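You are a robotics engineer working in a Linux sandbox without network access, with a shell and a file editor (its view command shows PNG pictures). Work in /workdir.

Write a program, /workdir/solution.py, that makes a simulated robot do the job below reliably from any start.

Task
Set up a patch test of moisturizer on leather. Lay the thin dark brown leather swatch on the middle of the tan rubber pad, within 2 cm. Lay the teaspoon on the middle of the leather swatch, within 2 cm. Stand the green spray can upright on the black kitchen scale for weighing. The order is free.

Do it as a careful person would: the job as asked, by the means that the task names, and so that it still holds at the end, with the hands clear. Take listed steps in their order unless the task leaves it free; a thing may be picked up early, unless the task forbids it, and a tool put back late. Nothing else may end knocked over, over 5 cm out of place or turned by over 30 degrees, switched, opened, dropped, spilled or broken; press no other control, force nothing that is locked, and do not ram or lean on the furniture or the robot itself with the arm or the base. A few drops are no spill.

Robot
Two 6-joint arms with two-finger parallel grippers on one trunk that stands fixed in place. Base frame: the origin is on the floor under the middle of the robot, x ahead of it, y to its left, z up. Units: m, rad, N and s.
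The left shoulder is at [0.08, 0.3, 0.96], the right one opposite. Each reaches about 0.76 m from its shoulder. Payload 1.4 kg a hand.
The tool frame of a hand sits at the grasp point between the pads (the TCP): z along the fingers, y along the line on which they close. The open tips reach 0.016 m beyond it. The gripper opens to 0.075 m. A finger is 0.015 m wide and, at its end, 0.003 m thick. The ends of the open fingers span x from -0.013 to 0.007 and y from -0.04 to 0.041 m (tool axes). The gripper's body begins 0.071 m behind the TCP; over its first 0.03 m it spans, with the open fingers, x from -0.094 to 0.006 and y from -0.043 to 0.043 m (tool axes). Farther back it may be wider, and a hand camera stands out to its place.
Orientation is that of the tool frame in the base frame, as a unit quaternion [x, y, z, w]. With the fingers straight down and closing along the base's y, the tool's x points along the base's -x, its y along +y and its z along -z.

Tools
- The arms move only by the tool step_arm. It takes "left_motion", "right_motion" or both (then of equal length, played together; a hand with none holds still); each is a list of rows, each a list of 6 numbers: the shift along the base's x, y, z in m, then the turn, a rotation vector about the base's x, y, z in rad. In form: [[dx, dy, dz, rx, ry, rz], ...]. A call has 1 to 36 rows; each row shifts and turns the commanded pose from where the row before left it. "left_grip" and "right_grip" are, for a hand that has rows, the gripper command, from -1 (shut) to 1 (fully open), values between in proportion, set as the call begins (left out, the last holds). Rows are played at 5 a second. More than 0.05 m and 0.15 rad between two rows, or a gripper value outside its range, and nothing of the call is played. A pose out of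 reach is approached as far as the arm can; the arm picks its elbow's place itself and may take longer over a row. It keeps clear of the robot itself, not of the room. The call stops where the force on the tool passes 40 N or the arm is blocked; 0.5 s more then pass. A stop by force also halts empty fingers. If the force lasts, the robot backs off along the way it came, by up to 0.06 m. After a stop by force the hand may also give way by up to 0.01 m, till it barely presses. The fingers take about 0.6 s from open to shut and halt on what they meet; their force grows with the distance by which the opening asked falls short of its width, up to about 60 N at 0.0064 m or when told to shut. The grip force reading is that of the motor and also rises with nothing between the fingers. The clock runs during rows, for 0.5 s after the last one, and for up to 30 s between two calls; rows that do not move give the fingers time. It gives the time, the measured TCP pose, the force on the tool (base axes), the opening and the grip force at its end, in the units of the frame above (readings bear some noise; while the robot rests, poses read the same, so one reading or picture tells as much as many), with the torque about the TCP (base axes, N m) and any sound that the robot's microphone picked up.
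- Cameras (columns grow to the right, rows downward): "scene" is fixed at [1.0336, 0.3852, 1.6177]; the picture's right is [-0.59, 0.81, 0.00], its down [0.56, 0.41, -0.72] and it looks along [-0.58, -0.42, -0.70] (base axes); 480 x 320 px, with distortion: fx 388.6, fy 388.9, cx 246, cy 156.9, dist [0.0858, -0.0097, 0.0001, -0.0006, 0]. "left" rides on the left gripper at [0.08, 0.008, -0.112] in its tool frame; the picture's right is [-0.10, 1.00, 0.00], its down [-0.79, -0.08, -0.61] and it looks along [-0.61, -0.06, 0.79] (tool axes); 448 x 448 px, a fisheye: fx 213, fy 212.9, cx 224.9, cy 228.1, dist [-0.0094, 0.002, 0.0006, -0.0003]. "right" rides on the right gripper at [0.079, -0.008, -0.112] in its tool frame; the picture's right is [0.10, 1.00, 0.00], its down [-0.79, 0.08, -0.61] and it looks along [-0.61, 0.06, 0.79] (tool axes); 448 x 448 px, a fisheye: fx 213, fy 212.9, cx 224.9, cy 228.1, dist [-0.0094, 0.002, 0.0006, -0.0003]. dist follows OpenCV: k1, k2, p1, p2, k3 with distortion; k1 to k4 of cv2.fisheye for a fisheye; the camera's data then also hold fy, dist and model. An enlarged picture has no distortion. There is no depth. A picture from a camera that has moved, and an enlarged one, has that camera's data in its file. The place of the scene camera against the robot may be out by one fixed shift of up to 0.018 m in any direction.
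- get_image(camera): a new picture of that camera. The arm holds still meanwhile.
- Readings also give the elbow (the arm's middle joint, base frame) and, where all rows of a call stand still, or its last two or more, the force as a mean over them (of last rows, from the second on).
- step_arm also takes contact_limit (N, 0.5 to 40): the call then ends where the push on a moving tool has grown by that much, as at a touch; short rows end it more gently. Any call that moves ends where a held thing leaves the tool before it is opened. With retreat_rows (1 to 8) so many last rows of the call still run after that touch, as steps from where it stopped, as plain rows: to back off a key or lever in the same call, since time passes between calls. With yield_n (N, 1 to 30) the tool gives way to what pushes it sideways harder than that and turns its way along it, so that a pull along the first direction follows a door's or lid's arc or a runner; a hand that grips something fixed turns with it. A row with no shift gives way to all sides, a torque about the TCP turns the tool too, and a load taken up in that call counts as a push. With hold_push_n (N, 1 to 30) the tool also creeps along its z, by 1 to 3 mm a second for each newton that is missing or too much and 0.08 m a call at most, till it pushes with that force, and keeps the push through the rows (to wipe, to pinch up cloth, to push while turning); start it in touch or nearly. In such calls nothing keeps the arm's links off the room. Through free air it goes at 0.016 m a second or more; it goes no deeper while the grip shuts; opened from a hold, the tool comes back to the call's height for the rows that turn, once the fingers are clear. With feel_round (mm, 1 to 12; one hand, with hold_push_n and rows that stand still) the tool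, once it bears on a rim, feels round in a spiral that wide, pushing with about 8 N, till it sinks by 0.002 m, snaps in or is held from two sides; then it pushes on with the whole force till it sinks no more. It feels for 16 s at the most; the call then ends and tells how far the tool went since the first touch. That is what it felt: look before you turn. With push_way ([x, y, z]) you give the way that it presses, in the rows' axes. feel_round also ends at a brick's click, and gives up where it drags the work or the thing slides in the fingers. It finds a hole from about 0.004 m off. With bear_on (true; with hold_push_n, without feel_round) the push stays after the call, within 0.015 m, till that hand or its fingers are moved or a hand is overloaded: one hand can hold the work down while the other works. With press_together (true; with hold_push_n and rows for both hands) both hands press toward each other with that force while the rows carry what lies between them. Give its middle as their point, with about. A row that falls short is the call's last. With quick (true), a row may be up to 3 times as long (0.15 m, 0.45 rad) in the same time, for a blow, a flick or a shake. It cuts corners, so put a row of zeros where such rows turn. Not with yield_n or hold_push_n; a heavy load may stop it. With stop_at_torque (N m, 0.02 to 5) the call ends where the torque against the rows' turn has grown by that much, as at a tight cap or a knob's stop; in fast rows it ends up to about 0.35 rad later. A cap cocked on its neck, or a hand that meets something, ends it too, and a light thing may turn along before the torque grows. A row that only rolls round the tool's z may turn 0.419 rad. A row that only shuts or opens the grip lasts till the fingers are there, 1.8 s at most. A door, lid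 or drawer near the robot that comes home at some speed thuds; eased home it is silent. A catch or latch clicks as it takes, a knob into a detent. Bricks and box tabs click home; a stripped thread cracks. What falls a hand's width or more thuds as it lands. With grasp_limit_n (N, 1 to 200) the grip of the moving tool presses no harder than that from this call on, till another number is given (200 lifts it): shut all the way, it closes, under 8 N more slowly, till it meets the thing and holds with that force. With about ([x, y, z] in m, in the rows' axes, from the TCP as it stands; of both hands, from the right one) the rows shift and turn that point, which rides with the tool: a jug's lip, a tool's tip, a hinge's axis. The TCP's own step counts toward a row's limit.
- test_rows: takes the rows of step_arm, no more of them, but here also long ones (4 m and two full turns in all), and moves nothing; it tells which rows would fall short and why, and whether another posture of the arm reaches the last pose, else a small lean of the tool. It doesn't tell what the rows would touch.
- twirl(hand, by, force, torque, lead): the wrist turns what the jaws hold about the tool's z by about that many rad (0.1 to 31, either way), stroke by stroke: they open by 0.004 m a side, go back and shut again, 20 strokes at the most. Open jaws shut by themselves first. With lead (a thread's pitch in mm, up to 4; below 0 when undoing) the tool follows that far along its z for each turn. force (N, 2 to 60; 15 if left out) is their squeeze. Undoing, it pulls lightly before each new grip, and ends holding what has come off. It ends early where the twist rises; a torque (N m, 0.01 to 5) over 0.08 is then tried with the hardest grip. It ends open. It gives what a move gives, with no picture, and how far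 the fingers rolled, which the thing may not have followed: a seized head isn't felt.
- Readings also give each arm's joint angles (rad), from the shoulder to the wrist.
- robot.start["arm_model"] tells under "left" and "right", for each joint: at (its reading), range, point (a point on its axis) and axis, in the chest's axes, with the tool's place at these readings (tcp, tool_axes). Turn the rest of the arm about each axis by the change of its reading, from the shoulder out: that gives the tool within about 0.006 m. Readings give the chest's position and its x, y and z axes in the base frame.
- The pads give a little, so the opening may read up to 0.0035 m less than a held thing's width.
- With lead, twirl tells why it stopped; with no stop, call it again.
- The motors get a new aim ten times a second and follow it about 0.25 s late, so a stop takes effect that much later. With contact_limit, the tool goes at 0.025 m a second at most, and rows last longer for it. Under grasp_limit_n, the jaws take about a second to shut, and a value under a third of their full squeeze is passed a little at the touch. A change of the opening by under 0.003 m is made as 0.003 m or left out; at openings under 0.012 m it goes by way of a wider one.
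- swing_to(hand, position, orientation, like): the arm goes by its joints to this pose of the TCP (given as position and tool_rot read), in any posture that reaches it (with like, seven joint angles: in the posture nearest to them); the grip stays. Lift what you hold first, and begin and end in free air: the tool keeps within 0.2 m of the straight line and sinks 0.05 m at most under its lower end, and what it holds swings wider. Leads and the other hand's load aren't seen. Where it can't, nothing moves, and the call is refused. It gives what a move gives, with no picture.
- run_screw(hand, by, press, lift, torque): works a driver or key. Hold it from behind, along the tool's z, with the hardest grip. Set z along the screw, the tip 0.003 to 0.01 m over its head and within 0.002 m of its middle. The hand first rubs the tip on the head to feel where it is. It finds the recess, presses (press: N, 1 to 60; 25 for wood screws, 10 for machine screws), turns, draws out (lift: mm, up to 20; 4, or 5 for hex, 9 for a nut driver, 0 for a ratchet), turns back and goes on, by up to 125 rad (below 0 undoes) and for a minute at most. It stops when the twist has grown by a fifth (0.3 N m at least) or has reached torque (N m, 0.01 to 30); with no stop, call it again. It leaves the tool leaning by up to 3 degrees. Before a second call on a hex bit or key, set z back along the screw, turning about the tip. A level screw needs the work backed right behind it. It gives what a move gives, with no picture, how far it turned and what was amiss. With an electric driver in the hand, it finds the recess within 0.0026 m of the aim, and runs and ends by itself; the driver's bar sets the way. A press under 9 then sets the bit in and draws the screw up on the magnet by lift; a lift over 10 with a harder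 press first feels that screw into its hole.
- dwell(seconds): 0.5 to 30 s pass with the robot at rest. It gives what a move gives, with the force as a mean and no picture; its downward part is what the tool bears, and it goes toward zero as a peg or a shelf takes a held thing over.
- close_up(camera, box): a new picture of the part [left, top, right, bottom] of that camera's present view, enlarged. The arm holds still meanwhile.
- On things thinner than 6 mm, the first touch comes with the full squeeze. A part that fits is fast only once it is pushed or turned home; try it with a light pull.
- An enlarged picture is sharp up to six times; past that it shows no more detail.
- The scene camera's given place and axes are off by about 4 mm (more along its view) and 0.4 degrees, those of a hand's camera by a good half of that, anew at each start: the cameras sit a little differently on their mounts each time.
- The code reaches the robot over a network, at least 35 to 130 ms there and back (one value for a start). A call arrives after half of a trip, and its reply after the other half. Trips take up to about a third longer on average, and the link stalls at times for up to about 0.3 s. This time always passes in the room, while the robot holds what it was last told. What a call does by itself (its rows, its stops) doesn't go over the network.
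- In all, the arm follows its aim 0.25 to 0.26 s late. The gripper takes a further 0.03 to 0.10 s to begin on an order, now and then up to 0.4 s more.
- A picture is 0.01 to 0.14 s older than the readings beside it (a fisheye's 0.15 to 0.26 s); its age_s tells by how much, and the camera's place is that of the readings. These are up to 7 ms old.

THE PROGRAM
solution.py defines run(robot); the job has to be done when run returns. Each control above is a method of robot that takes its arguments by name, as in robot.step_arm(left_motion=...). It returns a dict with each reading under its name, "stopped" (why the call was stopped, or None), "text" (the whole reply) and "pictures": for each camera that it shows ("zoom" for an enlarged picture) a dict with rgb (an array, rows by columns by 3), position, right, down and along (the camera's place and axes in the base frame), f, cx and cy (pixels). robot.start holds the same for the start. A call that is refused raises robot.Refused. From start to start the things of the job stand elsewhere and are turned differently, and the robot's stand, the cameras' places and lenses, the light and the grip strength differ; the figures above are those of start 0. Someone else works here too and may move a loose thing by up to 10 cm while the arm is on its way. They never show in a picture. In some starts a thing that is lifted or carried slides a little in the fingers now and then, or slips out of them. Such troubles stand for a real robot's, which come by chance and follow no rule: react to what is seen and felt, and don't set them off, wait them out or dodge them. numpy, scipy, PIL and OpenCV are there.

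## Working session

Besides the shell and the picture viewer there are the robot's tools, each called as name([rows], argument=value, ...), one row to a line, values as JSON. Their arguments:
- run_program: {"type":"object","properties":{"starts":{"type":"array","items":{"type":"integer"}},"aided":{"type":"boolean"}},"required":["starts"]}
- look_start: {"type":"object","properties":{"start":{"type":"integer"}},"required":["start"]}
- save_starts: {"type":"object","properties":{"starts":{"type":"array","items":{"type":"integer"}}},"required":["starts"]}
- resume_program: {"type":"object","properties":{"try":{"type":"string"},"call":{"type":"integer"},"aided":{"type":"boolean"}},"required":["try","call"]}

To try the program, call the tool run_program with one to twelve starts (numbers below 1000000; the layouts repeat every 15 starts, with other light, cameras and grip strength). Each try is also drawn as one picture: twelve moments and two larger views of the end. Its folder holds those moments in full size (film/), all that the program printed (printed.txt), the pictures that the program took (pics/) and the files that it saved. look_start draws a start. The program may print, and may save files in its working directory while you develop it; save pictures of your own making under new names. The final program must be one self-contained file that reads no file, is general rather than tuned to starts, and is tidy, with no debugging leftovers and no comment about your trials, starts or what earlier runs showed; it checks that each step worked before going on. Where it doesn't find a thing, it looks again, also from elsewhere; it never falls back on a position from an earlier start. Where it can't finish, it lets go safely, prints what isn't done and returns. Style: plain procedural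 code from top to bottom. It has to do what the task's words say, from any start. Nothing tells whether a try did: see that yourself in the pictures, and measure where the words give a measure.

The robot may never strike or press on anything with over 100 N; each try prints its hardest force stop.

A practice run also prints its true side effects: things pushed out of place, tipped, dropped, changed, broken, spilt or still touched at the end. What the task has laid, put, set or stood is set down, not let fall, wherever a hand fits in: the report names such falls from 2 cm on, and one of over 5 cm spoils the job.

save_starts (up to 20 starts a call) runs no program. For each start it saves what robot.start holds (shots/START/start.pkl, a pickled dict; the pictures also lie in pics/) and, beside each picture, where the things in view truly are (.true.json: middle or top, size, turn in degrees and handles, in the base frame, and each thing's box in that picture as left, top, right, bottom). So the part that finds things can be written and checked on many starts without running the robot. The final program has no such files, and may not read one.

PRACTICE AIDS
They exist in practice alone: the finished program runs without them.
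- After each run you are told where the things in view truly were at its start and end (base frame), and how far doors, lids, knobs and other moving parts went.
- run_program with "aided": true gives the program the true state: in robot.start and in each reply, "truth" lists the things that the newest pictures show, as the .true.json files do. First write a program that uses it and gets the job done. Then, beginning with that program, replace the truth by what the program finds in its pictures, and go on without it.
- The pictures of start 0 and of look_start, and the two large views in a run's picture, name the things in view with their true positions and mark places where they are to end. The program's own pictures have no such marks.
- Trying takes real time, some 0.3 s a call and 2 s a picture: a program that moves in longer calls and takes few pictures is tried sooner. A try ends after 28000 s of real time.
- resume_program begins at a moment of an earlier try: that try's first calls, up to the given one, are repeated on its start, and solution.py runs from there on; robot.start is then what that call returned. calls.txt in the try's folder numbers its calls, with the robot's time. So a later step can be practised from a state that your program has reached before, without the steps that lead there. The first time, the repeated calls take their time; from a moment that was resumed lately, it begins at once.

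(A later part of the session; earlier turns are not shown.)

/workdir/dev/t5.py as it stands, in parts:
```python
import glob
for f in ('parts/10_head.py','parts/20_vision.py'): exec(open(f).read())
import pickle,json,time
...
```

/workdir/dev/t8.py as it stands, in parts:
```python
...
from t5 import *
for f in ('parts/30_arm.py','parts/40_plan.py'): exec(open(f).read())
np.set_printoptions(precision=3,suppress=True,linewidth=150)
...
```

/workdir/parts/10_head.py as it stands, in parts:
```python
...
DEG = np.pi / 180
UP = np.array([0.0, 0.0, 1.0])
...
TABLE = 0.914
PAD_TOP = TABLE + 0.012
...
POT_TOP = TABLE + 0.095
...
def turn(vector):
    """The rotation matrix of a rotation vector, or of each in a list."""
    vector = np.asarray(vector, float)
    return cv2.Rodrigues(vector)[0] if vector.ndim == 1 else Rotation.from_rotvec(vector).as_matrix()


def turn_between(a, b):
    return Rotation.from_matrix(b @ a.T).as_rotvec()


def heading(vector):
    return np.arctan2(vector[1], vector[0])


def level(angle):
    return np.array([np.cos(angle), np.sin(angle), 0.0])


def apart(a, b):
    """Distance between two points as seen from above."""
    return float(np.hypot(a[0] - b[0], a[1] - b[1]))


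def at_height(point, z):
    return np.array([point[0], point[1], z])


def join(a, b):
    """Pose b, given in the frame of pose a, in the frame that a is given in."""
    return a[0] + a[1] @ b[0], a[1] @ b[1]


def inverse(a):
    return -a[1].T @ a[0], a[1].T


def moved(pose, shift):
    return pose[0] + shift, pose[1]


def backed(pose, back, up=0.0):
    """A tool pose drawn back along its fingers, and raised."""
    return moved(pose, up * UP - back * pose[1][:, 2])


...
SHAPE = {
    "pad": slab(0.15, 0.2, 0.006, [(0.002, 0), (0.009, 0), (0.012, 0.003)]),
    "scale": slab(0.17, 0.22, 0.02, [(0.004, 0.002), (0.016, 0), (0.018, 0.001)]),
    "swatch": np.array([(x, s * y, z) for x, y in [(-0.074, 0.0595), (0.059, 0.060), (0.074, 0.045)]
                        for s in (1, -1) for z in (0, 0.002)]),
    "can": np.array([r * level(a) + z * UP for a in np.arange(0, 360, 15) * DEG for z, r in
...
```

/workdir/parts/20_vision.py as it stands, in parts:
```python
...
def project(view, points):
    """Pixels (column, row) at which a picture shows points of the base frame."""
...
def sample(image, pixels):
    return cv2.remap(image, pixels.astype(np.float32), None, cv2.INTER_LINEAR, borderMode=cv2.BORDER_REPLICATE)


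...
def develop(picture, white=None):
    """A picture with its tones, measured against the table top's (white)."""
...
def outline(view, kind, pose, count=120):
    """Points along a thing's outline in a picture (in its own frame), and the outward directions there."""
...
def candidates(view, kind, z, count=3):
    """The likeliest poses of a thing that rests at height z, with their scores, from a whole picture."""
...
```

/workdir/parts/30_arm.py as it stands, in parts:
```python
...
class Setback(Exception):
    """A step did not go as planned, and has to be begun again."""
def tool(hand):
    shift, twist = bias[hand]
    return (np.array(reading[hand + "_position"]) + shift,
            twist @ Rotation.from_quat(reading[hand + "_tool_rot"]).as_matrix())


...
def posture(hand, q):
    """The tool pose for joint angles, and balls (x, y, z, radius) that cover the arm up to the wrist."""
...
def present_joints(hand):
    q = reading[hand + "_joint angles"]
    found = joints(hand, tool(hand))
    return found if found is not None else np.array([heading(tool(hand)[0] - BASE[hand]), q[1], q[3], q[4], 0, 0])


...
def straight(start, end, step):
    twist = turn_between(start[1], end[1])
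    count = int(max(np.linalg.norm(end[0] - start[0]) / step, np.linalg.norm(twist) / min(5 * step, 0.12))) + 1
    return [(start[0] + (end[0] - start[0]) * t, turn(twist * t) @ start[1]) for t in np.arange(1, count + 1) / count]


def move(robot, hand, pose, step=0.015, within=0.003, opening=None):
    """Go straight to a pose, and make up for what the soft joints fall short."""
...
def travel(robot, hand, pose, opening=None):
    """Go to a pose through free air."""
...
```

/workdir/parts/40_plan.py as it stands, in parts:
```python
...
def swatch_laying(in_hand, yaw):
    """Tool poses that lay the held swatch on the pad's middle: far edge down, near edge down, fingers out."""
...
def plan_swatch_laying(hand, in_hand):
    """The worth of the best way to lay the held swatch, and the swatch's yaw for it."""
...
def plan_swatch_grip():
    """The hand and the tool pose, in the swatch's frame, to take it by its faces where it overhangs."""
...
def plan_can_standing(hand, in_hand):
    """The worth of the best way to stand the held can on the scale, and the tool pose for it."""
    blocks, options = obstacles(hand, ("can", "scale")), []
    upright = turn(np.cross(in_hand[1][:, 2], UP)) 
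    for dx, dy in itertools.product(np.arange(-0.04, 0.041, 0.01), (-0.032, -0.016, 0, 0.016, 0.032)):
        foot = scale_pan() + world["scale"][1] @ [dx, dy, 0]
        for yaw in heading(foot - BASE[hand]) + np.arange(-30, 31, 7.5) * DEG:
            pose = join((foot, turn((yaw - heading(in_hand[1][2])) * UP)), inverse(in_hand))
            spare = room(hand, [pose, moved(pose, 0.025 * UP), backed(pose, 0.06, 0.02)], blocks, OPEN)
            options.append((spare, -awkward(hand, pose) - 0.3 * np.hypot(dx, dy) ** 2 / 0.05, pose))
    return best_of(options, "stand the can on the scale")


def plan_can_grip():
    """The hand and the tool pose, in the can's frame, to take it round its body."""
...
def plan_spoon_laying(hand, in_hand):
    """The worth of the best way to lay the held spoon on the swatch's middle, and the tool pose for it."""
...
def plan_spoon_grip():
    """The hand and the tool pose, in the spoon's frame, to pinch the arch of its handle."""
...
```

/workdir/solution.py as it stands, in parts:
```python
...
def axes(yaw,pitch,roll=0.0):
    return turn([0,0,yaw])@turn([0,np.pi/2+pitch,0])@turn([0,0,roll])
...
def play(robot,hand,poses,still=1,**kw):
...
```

```bash
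cd /workdir; python3 - <<'E'
s=open('parts/40_plan.py').read()
s=s.replace("    upright = turn(np.cross(in_hand[1][:, 2], UP)) \n","")
open('parts/40_plan.py','w').write(s)
E
cat > parts/50_find.py <<'E'

# ---------------------------------------------------------------- finding things

ENOUGH = {"pad": 0.45, "scale": 0.45, "swatch": 0.45, "can": 0.5, "spoon": 0.7}  # least share of the outline
NEARBY = (0.008, 0.008, 0.008, 0, 0, 0.06)
white = {}  # the table top's tone in the scene camera


def scene_view(robot):
    view = develop(robot.get_image(camera="scene")["pictures"]["scene"])
    white["scene"] = view["white"]
    return view


def close_view(robot, kind, pose, margin=0.03):
    """The scene camera's enlarged picture of a thing; None where that place is out of its sight."""
    camera = robot.start["pictures"]["scene"]
    pixels = project(camera, SHAPE[kind] @ pose[1].T + pose[0])
    border = margin * camera["f"] / np.linalg.norm(pose[0] - camera["position"])
    corners = np.clip([pixels.min(0) - border, pixels.max(0) + border], 0, camera["rgb"].shape[1::-1])
    if (corners[1] - corners[0]).min() < 20:
        return None
    reply = robot.close_up(camera="scene", box=[int(v) for v in corners.ravel()])
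    return develop(reply["pictures"]["zoom"], white["scene"])


def surface(kind, place):
    """The height of what a thing at this place rests on."""
    if kind == "swatch" and place[2] > TABLE + 0.055:
        return POT_TOP
    below = {"swatch": (0.074, 0.06), "scale": (0.085, 0.11), "pad": (0.075, 0.1)}
    for other, half in below.items():
        if kind not in ("pad", "scale", other) and other in world and world[other][0][2] < TABLE + 0.03:
            if (np.abs((place - world[other][0]) @ world[other][1])[:2] < half).all():
                return world[other][0][2] + SHAPE[other][:, 2].max()
    return TABLE


def resting(view, kind, pose):
    """A fitted pose slid along the line of sight onto what the thing rests on."""
    ray = pose[0] + pose[1] @ SHAPE[kind].mean(0) - view["position"]
    return moved(pose, ray * (surface(kind, pose[0]) - pose[0][2]) / ray[2])


def face_scale(view, pose):
    """The scale's pose turned so that its display is at the -y end."""
    strip = np.array([[(x, y, 0.018) for x in np.linspace(-0.025, 0.025, 15) for y in (-0.09, -0.085, -0.08)]])
    poses = [pose, (pose[0], turn(np.pi * UP) @ pose[1])]
    tones = [sample(view["tone"], project(view, strip @ axes.T + place))[0] for place, axes in poses]
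    return poses[int(np.argmax([np.mean(tone[:, 0] - 4 * tone[:, 1]) for tone in tones]))]


def measure(robot, kind, guess, spread=NEARBY):
    """A resting thing's pose from a close view near the guess, and the share of its outline seen."""
    view = close_view(robot, kind, guess)
    if view is None:
        return guess, 0.0
    pose, share = fit(view, kind, guess, spread)
    if kind == "swatch":
        pose, share = max([(pose, share), fit(view, kind, (pose[0], turn(np.pi * UP) @ pose[1]), NEARBY)], key=lambda f: f[1])
    pose = resting(view, kind, pose)
    return face_scale(view, pose) if kind == "scale" else pose, share


def guesses(view, kind):
    """Rough poses of a thing from a whole picture, the likeliest first."""
    heights = {"swatch": (POT_TOP, PAD_TOP), "spoon": (TABLE, PAD_TOP)}.get(kind, (TABLE,))
    found = sorted((c for z in heights for c in candidates(view, kind, z)), key=lambda c: -c[0])
    spread = (0.025, 0.025, 0.005, 0, 0, 0) if kind == "can" else (0.005, 0.005, 0.005, 0, 0, 0.06)
    fits = [(score, *fit(view, kind, pose, spread)) for score, pose in found[:4] if score > 0.25 * found[0][0]]
    return [pose for score, pose, share in sorted(fits, key=lambda f: -f[0] ** 0.5 * f[2])]


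def find(robot, kind, view):
    """Search a whole scene picture for a thing and note its pose. Tells whether it was found."""
    for guess in guesses(view, kind)[:3]:
        pose, share = measure(robot, kind, guess)
        if share >= ENOUGH[kind]:
            world[kind] = pose
            return True
    return False


def confirm(robot, kind):
    """Raise a setback where a thing is seen to have left its place."""
    before = world[kind]
    pose, share = measure(robot, kind, before)
    if share >= 0.6 * ENOUGH[kind] and apart(pose[0], before[0]) < 0.005:
        return
    if find(robot, kind, scene_view(robot)) and apart(world[kind][0], before[0]) > 0.008:
        raise Setback(f"the {kind} has been moved")
    world[kind] = before


def hand_view(robot, hand):
    """The hand camera's picture, with the camera where the tool is taken to be."""
    picture = dict(robot.get_image(camera=hand)["pictures"][hand])
    place, twist = np.array(reading[hand + "_position"]), bias[hand][1]
    picture["position"] = tool(hand)[0] + twist @ (picture["position"] - place)
    for axis in ("right", "down", "along"):
        picture[axis] = twist @ picture[axis]
    return develop(picture)


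def locate_hand(robot, hand, kind, spread):
    """Correct where the tool is taken to be, by how its camera sees a thing of known pose."""
    seen, share = fit(hand_view(robot, hand), kind, world[kind], spread)
    if share < ENOUGH[kind]:
        raise Setback(f"the {hand} hand does not see the {kind} where it should be")
    now = tool(hand)
    true = join(join(world[kind], inverse(seen)), now)
    bias[hand] = (bias[hand][0] + true[0] - now[0], true[1] @ now[1].T @ bias[hand][1])


def survey(robot):
    view = scene_view(robot)
    for kind in ("pad", "scale", "swatch", "can", "spoon"):
        if not find(robot, kind, view):
            raise Setback(f"the {kind} is not to be seen")
    if world["swatch"][0][2] > TABLE + 0.055:
        world["pot"] = (at_height(world["swatch"][0], TABLE), np.eye(3))

E
cat > parts/60_steps.py <<'E'

# ---------------------------------------------------------------- the steps

def park(robot, hand):
    goal = np.array([0.5 if hand == "left" else -0.2, -0.35, 1.75, 1.2, 0, 0])
    if np.abs(present_joints(hand) - goal).max() > 0.1:
        travel(robot, hand, posture(hand, goal)[0])
    bias[hand] = (bias[hand][0], np.eye(3))


def grip(robot, hand, kind):
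    play(robot, hand, [], opening=0, still=5)
    load[hand] = (kind, join(inverse(tool(hand)), world[kind]))


def probe(robot, hand, depth):
    for _ in range(int(depth / 0.002)):
        play(robot, hand, [moved(tool(hand), -0.002 * UP)], still=2)


def take_swatch(robot):
    hand, hold = plan_swatch_grip()
    pose = join(world["swatch"], hold)
    travel(robot, hand, backed(pose, 0.06, 0.05), opening=0)
    confirm(robot, "swatch")
    locate_hand(robot, hand, "swatch", (0.013, 0.013, 0.008, 0.035, 0.035, 0.04))
    move(robot, hand, backed(pose, 0.05), opening=0.06)
    confirm(robot, "swatch")
    move(robot, hand, pose, step=0.01, within=0.002)
    confirm(robot, "swatch")
    grip(robot, hand, "swatch")
    move(robot, hand, moved(pose, 0.035 * UP), within=0.01)


def see_load(robot, hand, spread):
    kind, in_hand = load[hand]
    guess = join(tool(hand), in_hand)
    view = close_view(robot, kind, guess)
    pose, share = fit(view, kind, guess, spread)
    if share >= ENOUGH[kind]:
        load[hand] = (kind, join(inverse(tool(hand)), pose))
    return share


def lay_swatch(robot, hand):
    yaw = plan_swatch_laying(hand, load[hand][1])[1]
    leaning = swatch_laying(load[hand][1], yaw)[0]
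    travel(robot, hand, moved(leaning, 0.05 * UP))
    confirm(robot, "pad")
    locate_hand(robot, hand, "pad", (0.01, 0.01, 0.008, 0.035, 0.035, 0.04))
    move(robot, hand, moved(leaning, 0.015 * UP))
    see_load(robot, hand, (0.008, 0.008, 0.001, 0.02, 0.02, 0.08))
    leaning, low, out = swatch_laying(load[hand][1], yaw)
    move(robot, hand, leaning, step=0.006)
    see_load(robot, hand, (0.008, 0.008, 0.001, 0.02, 0.02, 0.08))
    del load[hand]
    world["swatch"] = (at_height(world["pad"][0], PAD_TOP), turn(yaw * UP))
    move(robot, hand, low, step=0.005, opening=0.024)
    measure(robot, "swatch", world["swatch"])
    move(robot, hand, out, step=0.008, within=0.01)
    move(robot, hand, moved(out, 0.08 * UP), within=0.02)


def take_can(robot):
    hand, hold = plan_can_grip()
    pose = join(world["can"], hold)
    ahead = level(heading(pose[1][:, 2]))
    travel(robot, hand, moved(pose, -0.1 * ahead + 0.02 * UP), opening=OPEN)
    confirm(robot, "can")
    locate_hand(robot, hand, "can", (0.013, 0.013, 0.008, 0.035, 0.035, 0))
    move(robot, hand, moved(pose, -0.05 * ahead))
    locate_hand(robot, hand, "can", (0.005, 0.005, 0.004, 0.015, 0.015, 0))
    move(robot, hand, moved(pose, -0.045 * ahead), within=0.002)
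    move(robot, hand, pose, step=0.01)
    locate_hand(robot, hand, "can", (0.004, 0.004, 0.003, 0.01, 0.01, 0))
    move(robot, hand, pose, step=0.01)
    grip(robot, hand, "can")
    move(robot, hand, moved(pose, 0.04 * UP), within=0.01)


def stand_can(robot, hand):
    pose = plan_can_standing(hand, load[hand][1])[1]
    travel(robot, hand, moved(pose, 0.025 * UP))
    confirm(robot, "scale")
    see_load(robot, hand, (0.005, 0.005, 0.005, 0.05, 0.05, 0))
    hand_view(robot, hand)
    move(robot, hand, moved(pose, 0.012 * UP), step=0.008)
    probe(robot, hand, 0.03)
    world["can"] = join(tool(hand), load.pop(hand)[1])
    play(robot, hand, [], opening=OPEN, still=4)
    move(robot, hand, backed(tool(hand), 0.065, 0.02), step=0.01, within=0.02)


def take_spoon(robot):
    hand, hold = plan_spoon_grip()
    pose = join(world["spoon"], hold)
    travel(robot, hand, backed(pose, 0.03, 0.03), opening=0.045)
    confirm(robot, "spoon")
    locate_hand(robot, hand, "spoon", (0.012, 0.012, 0.005, 0.03, 0.03, 0.05))
    move(robot, hand, moved(pose, 0.012 * UP), step=0.008)
    locate_hand(robot, hand, "spoon", (0.006, 0.006, 0.004, 0.02, 0.02, 0.03))
    move(robot, hand, moved(pose, 0.008 * UP), step=0.008, within=0.002)
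    probe(robot, hand, 0.024)
    hand_view(robot, hand)
    grip(robot, hand, "spoon")
    move(robot, hand, moved(pose, 0.04 * UP), within=0.01)
    hand_view(robot, hand)


def lay_spoon(robot, hand):
    pose = plan_spoon_laying(hand, load[hand][1])[1]
    travel(robot, hand, moved(pose, 0.03 * UP))
    hand_view(robot, hand)
    see_load(robot, hand, (0.006, 0.006, 0.002, 0.05, 0.05, 0.05))
    pose = plan_spoon_laying(hand, load[hand][1])[1]
    move(robot, hand, moved(pose, 0.012 * UP), step=0.008)
    play(robot, hand, straight(tool(hand), moved(tool(hand), -0.03 * UP), 0.002), contact_limit=5)
    world["spoon"] = join(tool(hand), load.pop(hand)[1])
    play(robot, hand, [], opening=0.025, still=4)
    move(robot, hand, backed(tool(hand), 0.02, 0.04), step=0.01, within=0.02)


def run(robot):
    reading.update(robot.start)
    for hand in BASE:
        bias[hand] = (np.zeros(3), np.eye(3))
    for hand in BASE:
        if tool(hand)[0][2] < 0.99:
            move(robot, hand, (at_height(tool(hand)[0], 1.0), tool(hand)[1]), step=0.03, within=0.02)
        park(robot, hand)
    for take, put in ((take_swatch, lay_swatch), (take_can, stand_can), (take_spoon, lay_spoon)):
        survey(robot)
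        take(robot)
        hand = next(iter(load))
        put(robot, hand)
        park(robot, hand)
    survey(robot)
E
cat > dev/tail.py <<'E'

# ---- development logging ----
import sys as _sys, pickle as _pickle, traceback as _tb
_LOG=open('log.txt','w'); _FITS=[]; _T={}
_NAME={'pad':'silicone swatch pad','swatch':'dry leather swatch','can':'aloe moisturizer spray','scale':'kitchen scale pan','spoon':'teaspoon','pot':'cotton bud pot'}
def _log(*a): _LOG.write(' '.join(str(x) for x in a)+'\n'); _LOG.flush()
def _mm(v): return '['+' '.join(f'{x*1e3:.0f}' for x in v)+']'
def _who():
    n=[f.name for f in _tb.extract_stack()[:-2] if not f.name.startswith(('_','<')) and f.name not in('run','play')]
    return '>'.join(n[-3:])
_fit0=fit
def fit(view,kind,guess,spread):
    p,s=_fit0(view,kind,guess,spread); cam={'fisheye':'hand','radial':'scene',None:'zoom'}[view.get('model')]
    if cam!='scene':
        _log(f'  fit#{len(_FITS)} {cam} {kind} {_who()} q={s:.2f} at {_mm(p[0])} d={_mm(p[0]-guess[0])} rot={np.round(turn_between(guess[1],p[1])/DEG).astype(int)}')
        _FITS.append(dict(view={k:v for k,v in view.items() if k!='tone'},kind=kind,guess=guess,spread=spread,pose=p,share=s,who=_who()))
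    return p,s
class _R:
    def __init__(s,r): s._r=r; s.start=r.start; s.Refused=r.Refused; s.n=0
    def __getattr__(s,n):
        f=getattr(s._r,n)
        def _g(**k):
            r=f(**k); s.n+=1
            if n=='step_arm':
                for h in BASE:
                    if h+'_motion' in k:
                        m=np.array(k[h+'_motion']); ex=[l for l in r['text'].split('\n') if not l.startswith(('left_','right_','chest','clock')) and 'allow a turn' not in l]
                        _log(f"c{s.n} t{r['clock']} {_who()} {h[0]} n{len(m)} d={_mm(m.sum(0)[:3])} p={_mm(np.array(r[h+'_position'])+bias[h][0])} z={r[h+'_position'][2]:.4f} F={r.get(h+'_mean force',r[h+'_wrist_force'])} gap={r[h+'_finger_gap']}/{r[h+'_finger_force']}",r['stopped'] or '',*ex)
            for t in r.get('truth') or []:
                for kk,nn in _NAME.items():
                    if t['name']==nn:
                        v=(t.get('centre',t.get('top')),t.get('yaw'),t.get('tilt'),t.get('foot_top_z'))
                        if _T.get(kk)!=v: _T[kk]=v; _log('    TRUE',kk,*v)
            return r
        return _g
_run0=run
def print(*a): _log('PRINT',*a); _sys.stdout.write(' '.join(map(str,a))[:150]+'\n')
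def run(robot):
    try: _run0(_R(robot))
    except Exception:
        _log(_tb.format_exc()); _sys.stdout.write(_tb.format_exc()[-300:])
    finally:
        _log('bias',{h:(_mm(b[0])) for h,b in bias.items()})
        _pickle.dump(_FITS,open('fits.pkl','wb'))
E
cat > dev/build.sh <<'E'
#!/bin/bash
cd /workdir; cat parts/*.py > solution.py; [ "$1" = final ] || cat dev/tail.py >> solution.py; python3 -m py_compile solution.py; rm -rf __pycache__
E
cat > dev/fits.py <<'E'
import sys,glob,pickle
for f in ('parts/10_head.py','parts/20_vision.py'): exec(open('/workdir/'+f).read())
ims=[]
for a in sys.argv[1:]:
    run,ids=a.split(':'); F=pickle.load(open(f'/workdir/runs/{run}/fits.pkl','rb'))
    for i in ([n for n,f in enumerate(F) if f['view'].get('model')] if ids=='hand' else map(int,ids.split(','))):
        f=F[i]; v=f['view']; im=v['rgb'][...,::-1].copy()
        for p,c in ((f['guess'],(0,0,255)),(f['pose'],(0,255,0))):
            for u in project(v,outline(v,f['kind'],p,70)[0]@p[1].T+p[0]): cv2.circle(im,(int(round(u[0])),int(round(u[1]))),0,c,-1)
        im=cv2.copyMakeBorder(im[:340],0,max(0,340-im.shape[0]),0,480-im.shape[1],0)
        cv2.putText(im,f"{run[-7:]} #{i} {f['kind']} {f['share']:.2f}",(4,14),0,.45,(0,255,255),1); ims.append(im)
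c=min(3,len(ims))
while len(ims)%c: ims.append(ims[0]*0)
cv2.imwrite('/workdir/dev/m.png',np.vstack([np.hstack(ims[i:i+c]) for i in range(0,len(ims),c)]))
E
chmod +x dev/build.sh; dev/build.sh
```

```text
(no output)
```

run_program(starts=[0], aided=true)

```text
start 0: the program ran to its end; ended at 38 s after 29 calls; force stops 0; side effects: leather swatch is still touched; picture: runs/007_start0/film.png
truly, at the start (base frame, m): dry leather swatch middle [0.61, -0.07, 1.01], turned -90.0 degrees; silicone swatch pad middle [0.522, 0.104, 0.92], turned 172.0 degrees; teaspoon middle [0.616, 0.264, 0.921], turned 0.0 degrees; aloe moisturizer spray middle [0.666, -0.235, 1.009], turned 87.0 degrees; kitchen scale pan top [0.744, -0.032, 0.932], turned 0.0 degrees; cotton bud pot middle [0.61, -0.07, 0.961], turned -90.0 degrees; aloe spray collar middle [0.666, -0.235, 1.111], turned to 0.0 degrees (shut 0.0, open 35.0); aloe spray button middle [0.666, -0.235, 1.126], slid to -0.0 (shut 0.0, open 0.004); kitchen scale middle [0.744, -0.05, 0.923], turned 0.0 degrees; kitchen scale tare button middle [0.799, -0.136, 0.933], slid to -0.0 (shut 0.0, open 0.002)
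truly, at the end (base frame, m): dry leather swatch middle [0.519, 0.099, 1.002], turned -81.0 degrees; silicone swatch pad middle [0.522, 0.104, 0.92], turned 172.0 degrees; teaspoon middle [0.616, 0.264, 0.921], turned 0.0 degrees; aloe moisturizer spray middle [0.666, -0.235, 1.009], turned 87.0 degrees; kitchen scale pan top [0.744, -0.032, 0.932], turned 0.0 degrees; cotton bud pot middle [0.609, -0.07, 0.962], turned -90.0 degrees; kitchen scale middle [0.744, -0.05, 0.923], turned 0.0 degrees; aloe spray collar middle [0.666, -0.235, 1.111], turned to 0.0 degrees (shut 0.0, open 35.0); aloe spray button middle [0.666, -0.235, 1.126], slid to -0.0 (shut 0.0, open 0.004); kitchen scale tare button middle [0.799, -0.136, 0.933], slid to -0.0 (shut 0.0, open 0.002)
truly, parts that move: aloe spray collar turns from 0 (shut) to 35 (open) degrees: 0 at the start, 0 to 0 on the way, 0 at the end; aloe spray button slides from 0 (shut) to 4 (open) mm: -0 at the start, -0 to -0 on the way, -0 at the end; kitchen scale tare button slides from 0 (shut) to 2 (open) mm: -0 at the start, -0 to -0 on the way, -0 at the end
0.035, 0.035, 0.04))
    ~~~~~~~~~~~^^^^^^^^^^^^^^^^^^^^^^^^^^^^^^^^^^^^^^^^^^^^^^^^^^^^^^^^^^^^^
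  File "solution.py", line 758, in locate_hand
    raise Setback(f"the {hand} hand does not see the {kind} where it should be")
<run_path>.Setback: the left hand does not see the pad where it should be
```

```bash
cd /workdir; ls; ls parts dev runs; cat runs/007_start0/log.txt | tail -80
```

```text
dev
parts
pics
runs
shots
solution.py
start0
dev:
build.sh
cam.py
fits.py
kin.py
m.png
m0.png
m1.png
main_collect.py
mont.py
mot.py
t1.py
t2.py
t3.py
t4.py
t5.py
t6.py
t7.py
t8.py
tab.py
tail.py

parts:
10_head.py
20_vision.py
30_arm.py
40_plan.py
50_find.py
60_steps.py

runs:
002_start0
003_start0
004_start0
004_start11
004_start13
004_start2
004_start3
004_start7
007_start0
c1 t1.6 move l n5 d=[0 0 114] p=[398 303 999] z=0.9988 F=[-4.6, 0.7, -1.9] gap=0.075/0.0 
    TRUE swatch [0.61, -0.07, 1.01] -90.0 0 [1.009, 1.011]
    TRUE pad [0.522, 0.104, 0.92] 172.0 0 [0.914, 0.926]
    TRUE spoon [0.616, 0.264, 0.921] 0.0 0 [0.914, 0.928]
    TRUE can [0.666, -0.235, 1.009] 87.0 0 [0.914, 1.105]
    TRUE scale [0.744, -0.032, 0.932] 0.0 None None
    TRUE pot [0.61, -0.07, 0.961] -90.0 0 [0.914, 1.009]
c2 t3.7 park>travel l n8 d=[-122 116 81] p=[276 419 1078] z=1.0785 F=[2.3, 0.9, 3.2] gap=0.075/0.2 
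c3 t5.3 move r n5 d=[0 0 115] p=[396 -303 998] z=0.9982 F=[-2.6, -0.4, -1.5] gap=0.075/0.0 
c4 t7.4 park>travel r n8 d=[-93 -46 81] p=[304 -349 1083] z=1.0828 F=[1.4, -0.2, 0.3] gap=0.075/0.0 
  fit#0 zoom pad survey>find>measure q=1.00 at [521 105 908] d=[-1 0 -3] rot=[0 0 0]
  fit#1 zoom scale survey>find>measure q=0.79 at [742 -56 901] d=[-5 -5 -10] rot=[0 0 0]
  fit#2 zoom swatch survey>find>measure q=0.98 at [609 -72 1001] d=[-5 -4 -7] rot=[0 0 0]
  fit#3 zoom swatch survey>find>measure q=0.86 at [609 -71 1001] d=[-0 0 0] rot=[0 0 0]
  fit#4 zoom can survey>find>measure q=0.86 at [675 -227 918] d=[-1 -0 -0] rot=[0 0 0]
  fit#5 zoom spoon survey>find>measure q=1.00 at [615 267 906] d=[-5 -0 -8] rot=[0 0 0]
c11 t18.1 take_swatch>travel l n21 d=[227 -411 -18] p=[508 9 1068] z=1.0684 F=[0.6, 0.2, 2.5] gap=0.0/42.3 
c12 t19.0 take_swatch>travel>move l n2 d=[-4 -1 -8] p=[504 8 1060] z=1.0595 F=[0.5, 0.8, 0.9] gap=0.0/42.0 
  fit#6 zoom swatch take_swatch>confirm>measure q=0.99 at [610 -71 1001] d=[-5 -6 -8] rot=[0 0 0]
  fit#7 zoom swatch take_swatch>confirm>measure q=0.84 at [609 -72 1001] d=[-0 -0 -0] rot=[0 0 0]
  fit#8 hand swatch take_swatch>locate_hand q=0.68 at [609 -84 1010] d=[-6 -19 1] rot=[-1  9  0]
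c15 t20.8 take_swatch>move l n4 d=[8 -24 -34] p=[507 2 1008] z=1.0236 F=[-3.7, 3.3, -0.1] gap=0.0602/0.0 
c16 t21.8 take_swatch>move l n2 d=[5 -0 2] p=[511 2 1009] z=1.0240 F=[-2.9, 2.6, 0.9] gap=0.0602/0.1 
  fit#9 zoom swatch take_swatch>confirm>measure q=0.98 at [610 -71 1002] d=[-5 -5 -7] rot=[0 0 0]
  fit#10 zoom swatch take_swatch>confirm>measure q=0.83 at [610 -71 1002] d=[-0 -0 -0] rot=[0 0 0]
c18 t24.0 take_swatch>move l n7 d=[42 -27 1] p=[554 -24 1012] z=1.0270 F=[-5.1, 3.3, 0.1] gap=0.0602/0.0 
c19 t25.0 take_swatch>move l n2 d=[-0 -1 -2] p=[554 -26 1012] z=1.0268 F=[-4.4, 2.7, 0.0] gap=0.0602/0.1 
  fit#11 zoom swatch take_swatch>confirm>measure q=0.85 at [611 -69 1004] d=[-4 -3 -5] rot=[ 0  0 -1]
  fit#12 zoom swatch take_swatch>confirm>measure q=0.76 at [611 -70 1004] d=[-0 -0 -0] rot=[0 0 0]
c21 t27.2 take_swatch>grip l n5 d=[0 0 0] p=[557 -27 1020] z=1.0356 F=[-1.4, 0.99, 1.65] gap=0.001/60.4 
    TRUE swatch [0.613, -0.071, 1.016] -90.0 11 [0.999, 1.032]
    TRUE pot [0.61, -0.07, 0.962] -90.0 0 [0.914, 1.009]
c22 t28.4 take_swatch>move l n3 d=[-3 2 25] p=[555 -25 1026] z=1.0411 F=[4.3, -2.6, -2.3] gap=0.001/60.1 
    TRUE swatch [0.61, -0.07, 1.017] -90.0 13 [1.0, 1.035]
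    TRUE pot [0.609, -0.07, 0.962] -90.0 0 [0.914, 1.009]
c23 t29.5 take_swatch>move l n3 d=[-2 -1 19] p=[553 -26 1033] z=1.0477 F=[-0.4, 0.5, -3.6] gap=0.001/60.6 
    TRUE swatch [0.608, -0.069, 1.023] -90.0 13 [1.004, 1.042]
c24 t30.5 take_swatch>move l n2 d=[1 0 12] p=[552 -26 1044] z=1.0596 F=[-0.9, -0.4, -3.0] gap=0.001/60.3 
    TRUE swatch [0.607, -0.071, 1.036] -91.0 12 [1.018, 1.053]
c25 t36.1 lay_swatch>travel l n25 d=[-84 158 -20] p=[468 128 1038] z=1.0532 F=[3.1, -1.0, -0.5] gap=0.001/59.9 
    TRUE swatch [0.522, 0.092, 1.022] -81.0 22 [0.988, 1.056]
c26 t37.0 lay_swatch>travel>move l n2 d=[1 4 -13] p=[468 133 1031] z=1.0466 F=[1.2, -0.7, 1.6] gap=0.001/60.2 
    TRUE swatch [0.521, 0.098, 1.015] -81.0 23 [0.979, 1.051]
c27 t38.0 lay_swatch>travel>move l n2 d=[1 -1 -7] p=[466 134 1020] z=1.0356 F=[-2.8, 0.5, -1.1] gap=0.001/59.7 
    TRUE swatch [0.519, 0.099, 1.002] -81.0 25 [0.963, 1.041]
  fit#13 zoom pad lay_swatch>confirm>measure q=0.78 at [522 105 909] d=[-4 -2 -5] rot=[0 0 0]
  fit#14 hand pad lay_swatch>locate_hand q=0.00 at [526 107 914] d=[0 0 0] rot=[0 0 0]
Traceback (most recent call last):
  File "solution.py", line 947, in run
    try: _run0(_R(robot))
         ~~~~~^^^^^^^^^^^
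  File "solution.py", line 906, in run
    put(robot, hand)
    ~~~^^^^^^^^^^^^^
  File "solution.py", line 821, in lay_swatch
    locate_hand(robot, hand, "pad", (0.01, 0.01, 0.008, 0.035, 0.035, 0.04))
    ~~~~~~~~~~~^^^^^^^^^^^^^^^^^^^^^^^^^^^^^^^^^^^^^^^^^^^^^^^^^^^^^^^^^^^^^
  File "solution.py", line 758, in locate_hand
    raise Setback(f"the {hand} hand does not see the {kind} where it should be")
<run_path>.Setback: the left hand does not see the pad where it should be

bias {'left': '[-0 18 -15]', 'right': '[0 0 0]'}
```

```bash
cd /workdir; cat parts/10_head.py parts/20_vision.py
```

```text
"""Patch test: leather swatch onto the pad, spray can onto the scale, teaspoon onto the swatch.

The scene camera finds the things by colour and outline. The hand camera measures each one again
from close by, in the frame of the arm's own readings, before it is gripped or laid on.
A pose is a pair (position, rotation matrix). Lengths are in m, angles in rad.
"""
import itertools

import cv2
import numpy as np
from scipy.spatial import ConvexHull
from scipy.spatial.transform import Rotation

DEG = np.pi / 180
UP = np.array([0.0, 0.0, 1.0])

# Heights of the surfaces that things rest on.
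TABLE = 0.914
PAD_TOP = TABLE + 0.012
SCALE_TOP = TABLE + 0.018
POT_TOP = TABLE + 0.095


# ---------------------------------------------------------------- geometry

def turn(vector):
    """The rotation matrix of a rotation vector, or of each in a list."""
    vector = np.asarray(vector, float)
    return cv2.Rodrigues(vector)[0] if vector.ndim == 1 else Rotation.from_rotvec(vector).as_matrix()


def turn_between(a, b):
    return Rotation.from_matrix(b @ a.T).as_rotvec()


def heading(vector):
    return np.arctan2(vector[1], vector[0])


def level(angle):
    return np.array([np.cos(angle), np.sin(angle), 0.0])


def apart(a, b):
    """Distance between two points as seen from above."""
    return float(np.hypot(a[0] - b[0], a[1] - b[1]))


def at_height(point, z):
    return np.array([point[0], point[1], z])


def join(a, b):
    """Pose b, given in the frame of pose a, in the frame that a is given in."""
    return a[0] + a[1] @ b[0], a[1] @ b[1]


def inverse(a):
    return -a[1].T @ a[0], a[1].T


def moved(pose, shift):
    return pose[0] + shift, pose[1]


def backed(pose, back, up=0.0):
    """A tool pose drawn back along its fingers, and raised."""
    return moved(pose, up * UP - back * pose[1][:, 2])


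def pointing(yaw, pitch, roll=0.0):
    """Tool axes with the fingers toward yaw, dipped by pitch; at roll 0 they close level."""
    return turn(yaw * UP) @ turn([0, np.pi / 2 + pitch, 0]) @ turn(roll * UP)


def slab(length, width, corner, layers):
    """Points on a box with rounded corners; layers are (height, inset)."""
    points = []
    for (z, inset), k, a in itertools.product(layers, range(4), (0, 30, 60, 90)):
        middle = np.sign(level((90 * k + 45) * DEG)) * [length / 2 - corner, width / 2 - corner, 0]
        points.append(middle + (corner - inset) * level((90 * k + a) * DEG) + z * UP)
    return np.array(points)


def spoon_rim():
    """The rim of the teaspoon, in order round it; its bowl is at +x."""
    side = [(-0.069, 0.0035, 0.002), (-0.064, 0.0046, 0.002), (-0.046, 0.0042, 0.002), (-0.026, 0.0035, 0.005),
            (-0.002, 0.0027, 0.010), (0.017, 0.0022, 0.013), (0.023, 0.003, 0.012)]
    side += [(0.0465 - 0.0235 * np.cos(a), 0.0145 * np.sin(a), 0.010) for a in np.arange(25, 180, 15) * DEG]
    return np.vstack([side, (np.array(side) * [1, -1, 1])[::-1]])


# Each thing's points, about the middle of its underside.
SHAPE = {
    "pad": slab(0.15, 0.2, 0.006, [(0.002, 0), (0.009, 0), (0.012, 0.003)]),
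    "scale": slab(0.17, 0.22, 0.02, [(0.004, 0.002), (0.016, 0), (0.018, 0.001)]),
    "swatch": np.array([(x, s * y, z) for x, y in [(-0.074, 0.0595), (0.059, 0.060), (0.074, 0.045)]
                        for s in (1, -1) for z in (0, 0.002)]),
    "can": np.array([r * level(a) + z * UP for a in np.arange(0, 360, 15) * DEG for z, r in
                     [(0.001, 0.024), (0.006, 0.026), (0.125, 0.026), (0.145, 0.0245), (0.17, 0.0215),
                      (0.204, 0.0165), (0.221, 0.0145)]]),
    "spoon": spoon_rim(),
}

# Tones against the table top, each with its spread: log brightness, log red/green, log green/blue.
# A second tone is that of a glossy surface where it mirrors the light.
TONE = {
    "table": [((0.0, 0.0, 0.0), (0.5, 0.07, 0.07))],
    "pad": [((-0.44, 0.26, 0.19), (0.35, 0.07, 0.07))],
    "swatch": [((-1.05, 0.35, 0.29), (0.30, 0.11, 0.12))],
    "can": [((-0.15, -0.07, 0.09), (0.45, 0.045, 0.06))],
    "scale": [((-1.40, 0.03, 0.03), (0.45, 0.08, 0.16)), ((-0.70, 0.02, -0.17), (0.25, 0.06, 0.07))],
}


# ---------------------------------------------------------------- pictures

def project(view, points):
    """Pixels (column, row) at which a picture shows points of the base frame."""
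    d = (np.asarray(points, float) - view["position"]) @ np.array([view["right"], view["down"], view["along"]]).T
    side = np.maximum(np.hypot(d[..., 0], d[..., 1]), 1e-9)
    if view.get("model") == "fisheye":
        r = np.arctan2(side, d[..., 2])
    else:
        r = np.minimum(side / np.maximum(d[..., 2], 1e-6), 20.0 if view.get("model") is None else 2.0)
    k = view.get("dist", (0, 0))
    r = r * (1 + k[0] * r ** 2 + k[1] * r ** 4) / side
    return np.stack([view["cx"] + view["f"] * r * d[..., 0],
                     view["cy"] + view.get("fy", view["f"]) * r * d[..., 1]], -1)


def in_picture(view, pixels):
    rows, columns = view["rgb"].shape[:2]
    inside = (pixels > 2).all(-1) & (pixels < [columns - 3, rows - 3]).all(-1)
    if view.get("model") == "fisheye":
        inside &= np.hypot(pixels[..., 0] - view["cx"], pixels[..., 1] - view["cy"]) < 1.03 * view["f"]
    return inside


def sample(image, pixels):
    return cv2.remap(image, pixels.astype(np.float32), None, cv2.INTER_LINEAR, borderMode=cv2.BORDER_REPLICATE)


def grid(z, step):
    """Points that cover the work area at one height."""
    x, y = np.meshgrid(np.arange(0.15, 1.05, step), np.arange(-0.7, 0.7, step), indexing="ij")
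    return np.dstack([x, y, np.full_like(x, z)])


def develop(picture, white=None):
    """A picture with its tones, measured against the table top's (white)."""
    light = np.log(cv2.GaussianBlur(picture["rgb"].astype(np.float32), (0, 0), 0.8) + 6)
    tone = np.dstack([light[..., 1], light[..., 0] - light[..., 1], light[..., 1] - light[..., 2]])
    if white is None:
        pixels = project(picture, grid(TABLE, 0.005)[56:140, 50:230])
        pixels = np.unique((pixels[in_picture(picture, pixels)] // 2 * 2).astype(int), axis=0)
        pixels = pixels[picture["rgb"][pixels[:, 1], pixels[:, 0]].max(-1) < 245]
        seen = tone[pixels[:, 1], pixels[:, 0]] if len(pixels) > 200 else tone.reshape(-1, 3)
        seen = seen[seen[:, 0] >= np.percentile(seen[:, 0], 40)]
        white = np.median(seen[seen[:, 1] <= np.percentile(seen[:, 1], 20) + 0.12], axis=0)
    tone = tone - white
    tone[..., 1:] *= np.clip((255 - picture["rgb"].max(-1, keepdims=True)) / 12, 0, 1)
    return dict(picture, white=white, tone=tone)


def likeness(view, kind):
    """For each pixel, from 0 to 1, how much it looks like a part of that thing."""
    if kind == "spoon":
        grey = view["rgb"][..., 1]
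        ground = cv2.medianBlur(np.ascontiguousarray(grey), 15).astype(np.float32)
        return 1 - np.exp(-(np.log((grey + np.float32(6)) / (ground + 6)) / 0.2) ** 2)
    return np.max([np.exp(-0.5 * (((view["tone"] - mean) / spread) ** 2).sum(-1))
                   for mean, spread in np.float32(TONE[kind])], 0)


def outline(view, kind, pose, count=120):
    """Points along a thing's outline in a picture (in its own frame), and the outward directions there."""
    points = SHAPE[kind]
    rays = points @ pose[1].T + pose[0] - view["position"]
    rays /= np.linalg.norm(rays, axis=1, keepdims=True)
    order = np.arange(len(points))
    if kind != "spoon":
        frame = np.linalg.svd(rays.mean(0)[None])[2]
        flat = rays @ frame[1:].T / np.maximum(np.abs(rays @ frame[0]), 0.05)[:, None]
        order = ConvexHull(flat, qhull_options="QJ").vertices
    order = np.append(order, order[0])
    way = np.append(0, np.cumsum(np.linalg.norm(np.diff(rays[order], axis=0), axis=1)))
    stops = np.linspace(0, way[-1], count, endpoint=False)
    rim = np.stack([np.interp(stops, way, points[order, k]) for k in range(3)], 1)
    pixels = project(view, rim @ pose[1].T + pose[0])
    tangent = np.roll(pixels, -1, 0) - np.roll(pixels, 1, 0)
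    outward = tangent[:, ::-1] * [1, -1] / (np.linalg.norm(tangent, axis=1, keepdims=True) + 1e-9)
    return rim, outward * np.sign(np.sum(outward * (pixels - pixels.mean(0))))


def edge_strength(view, kind, like, pixels, outward, span):
    """From 0 to 1: how well the picture shows that thing's border at these pixels."""
    step = sample(view["tone"], pixels - span * outward) - sample(view["tone"], pixels + span * outward)
    step = np.linalg.norm(step * np.float32([1, 3, 3]), axis=-1)
    if kind == "spoon":
        beyond = sample(view["tone"], pixels + (span + 2) * outward) - sample(view["tone"], pixels + (3 * span + 2) * outward)
        weight = 1 / (1 + np.abs(beyond[..., 0]) / 0.25)
    else:
        inner, outer = (sample(like, pixels + s * (span + 1.5) * outward) for s in (-1, 1))
        weight = (0.15 + 0.85 * np.sqrt(inner)) * (1 - 0.6 * outer)
    return step / (step + 0.15) * weight * in_picture(view, pixels)


def fit(view, kind, guess, spread):
    """Lay a thing's outline on a picture. spread: how far its position and turn may be from the guess.

    Gives the pose and the share of the outline that lies on clear edges.
    """
    spread, like = np.array(spread, float), likeness(view, kind)

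    def shown(rim, changes):
        points = np.einsum("nij,kj->nki", turn(changes[:, 3:] * spread[3:]), rim @ guess[1].T)
        return project(view, points + (guess[0] + changes[:, :3] * spread[:3])[:, None])

    rim, outward = outline(view, kind, guess, 80)
    trials = np.random.default_rng(0).normal(size=(6000, 6))
    scores = edge_strength(view, kind, like, shown(rim, trials), outward, 2.5).mean(1) - 0.003 * (trials ** 2).sum(1)
    slack = max(1.2, 0.0015 * view["f"] / np.linalg.norm(guess[0] - view["position"]))
    best = (guess, 0.0)
    for x in trials[np.argsort(-scores)[:6]]:
        for reach in (4, 4, 3, 3, 2, 2) if kind == "spoon" else (12, 9, 6, 4, 3, 3):
            rim, outward = outline(view, kind, (guess[0] + x[:3] * spread[:3], turn(x[3:] * spread[3:]) @ guess[1]))
            pixels = shown(rim, x + np.vstack([np.zeros(6), 0.01 * np.eye(6)]))
            slope = np.sum((pixels[1:] - pixels[0]) * outward, -1).T / 0.01
            steps = np.linspace(-reach, reach, 41)
            strength = edge_strength(view, kind, like, pixels[0][:, None] + steps[:, None] * outward[:, None],
                                     outward[:, None], 1.0)
            clear = np.minimum(strength.max(1) / 0.3, 1) ** 2
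            crest = np.maximum(strength - 0.85 * strength.max(1, keepdims=True), 0)
            crest *= np.abs(steps - steps[strength.argmax(1), None]) < 2
            miss, change = crest @ steps / (crest.sum(1) + 1e-9), np.zeros(6)
            for _ in range(4):
                weight = 0.2 * clear / (1 + ((miss - slope @ change) / (0.5 + reach / 4)) ** 2)
                change = np.linalg.solve(slope.T * weight @ slope + np.eye(6), slope.T @ (weight * miss) - x)
            x = x + change
        on_edge = clear * (np.abs(miss - slope @ change) < slack)
        share = on_edge.sum() / max(in_picture(view, pixels[0]).sum(), 0.75 * len(rim))
        if share > best[1] and np.abs(x).max() < 5:
            best = ((guess[0] + x[:3] * spread[:3], turn(x[3:] * spread[3:]) @ guess[1]), float(share))
    return best


def from_above(view, image, places):
    pixels = project(view, places)
    return sample(image, pixels) * in_picture(view, pixels)


def footprint_scores(view, kind, places, step):
    """For each place and a number of yaws: how well a flat thing and the ground round it match the picture."""
    like = likeness(view, kind)
    if kind == "spoon":
        grounds = ["table"] if places[0, 0, 2] == TABLE else ["pad", "swatch", "scale"]
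        ground = np.max([likeness(view, k) for k in grounds], 0) * (1 - like)
    else:
        ground = likeness(view, "table") if kind == "scale" else 1 - like
    like, ground = (from_above(view, image, places + 0.7 * SHAPE[kind][:, 2].max() * UP) for image in (like, ground))
    parts = [SHAPE[kind][SHAPE[kind][:, 0] * s > 0.02 * s] for s in (1, -1)] if kind == "spoon" else [SHAPE[kind]]
    yaws = np.arange(0, 360, 5) * DEG if kind == "spoon" else np.arange(0, 180, 10) * DEG
    size, scores = int((np.linalg.norm(SHAPE[kind][:, :2], axis=1).max() + 0.03) / step), []
    for yaw in yaws:
        bodies = np.zeros((len(parts), 2 * size + 1, 2 * size + 1), np.uint8)
        for body, part in zip(bodies, parts):
            corners = ((part @ turn(yaw * UP).T)[:, 1::-1] / step + size) * 16
            cv2.fillConvexPoly(body, cv2.convexHull(corners.astype(np.int32)), 1, shift=4)
        away = cv2.distanceTransform(1 - bodies.max(0), cv2.DIST_L2, 3) * step
        ring = (away > 0.006) & (away < 0.025)
        filled = [cv2.filter2D(like, -1, np.float32(body / body.sum())) for body in bodies]
        scores.append(np.prod(filled, 0) * cv2.filter2D(ground, -1, np.float32(ring / ring.sum())) ** 2)
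    return np.array(scores), yaws


def column_scores(view, places):
    """For each place: how well an upright can there matches the picture."""
    like = likeness(view, "can")
    across = np.cross(places - view["position"], UP)
    across /= np.linalg.norm(across, axis=-1, keepdims=True) + 1e-9
    inside, left, right = (np.mean([from_above(view, like, places + z * UP + side * across)
                                    for z in np.arange(-0.01, 0.235, 0.02)], 0) for side in (0, 0.038, -0.038))
    beyond = np.mean([from_above(view, like, places + z * UP) for z in (-0.08, -0.06, 0.27, 0.29)], 0)
    return (inside - (left + right) / 2 - 0.3 * beyond)[None], [0.0]


def candidates(view, kind, z, count=3):
    """The likeliest poses of a thing that rests at height z, with their scores, from a whole picture."""
    step = 0.0025 if kind == "spoon" else 0.005
    places = grid(z, step)
    scores, yaws = column_scores(view, places) if kind == "can" else footprint_scores(view, kind, places, step)
    best, found = scores.max(0), []
    for _ in range(count):
        i, j = np.unravel_index(best.argmax(), best.shape)
        found.append((float(best[i, j]), (places[i, j], turn(yaws[scores[:, i, j].argmax()] * UP))))
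        best[np.linalg.norm(places - places[i, j], axis=-1) < 0.07] = -1
    return found
```

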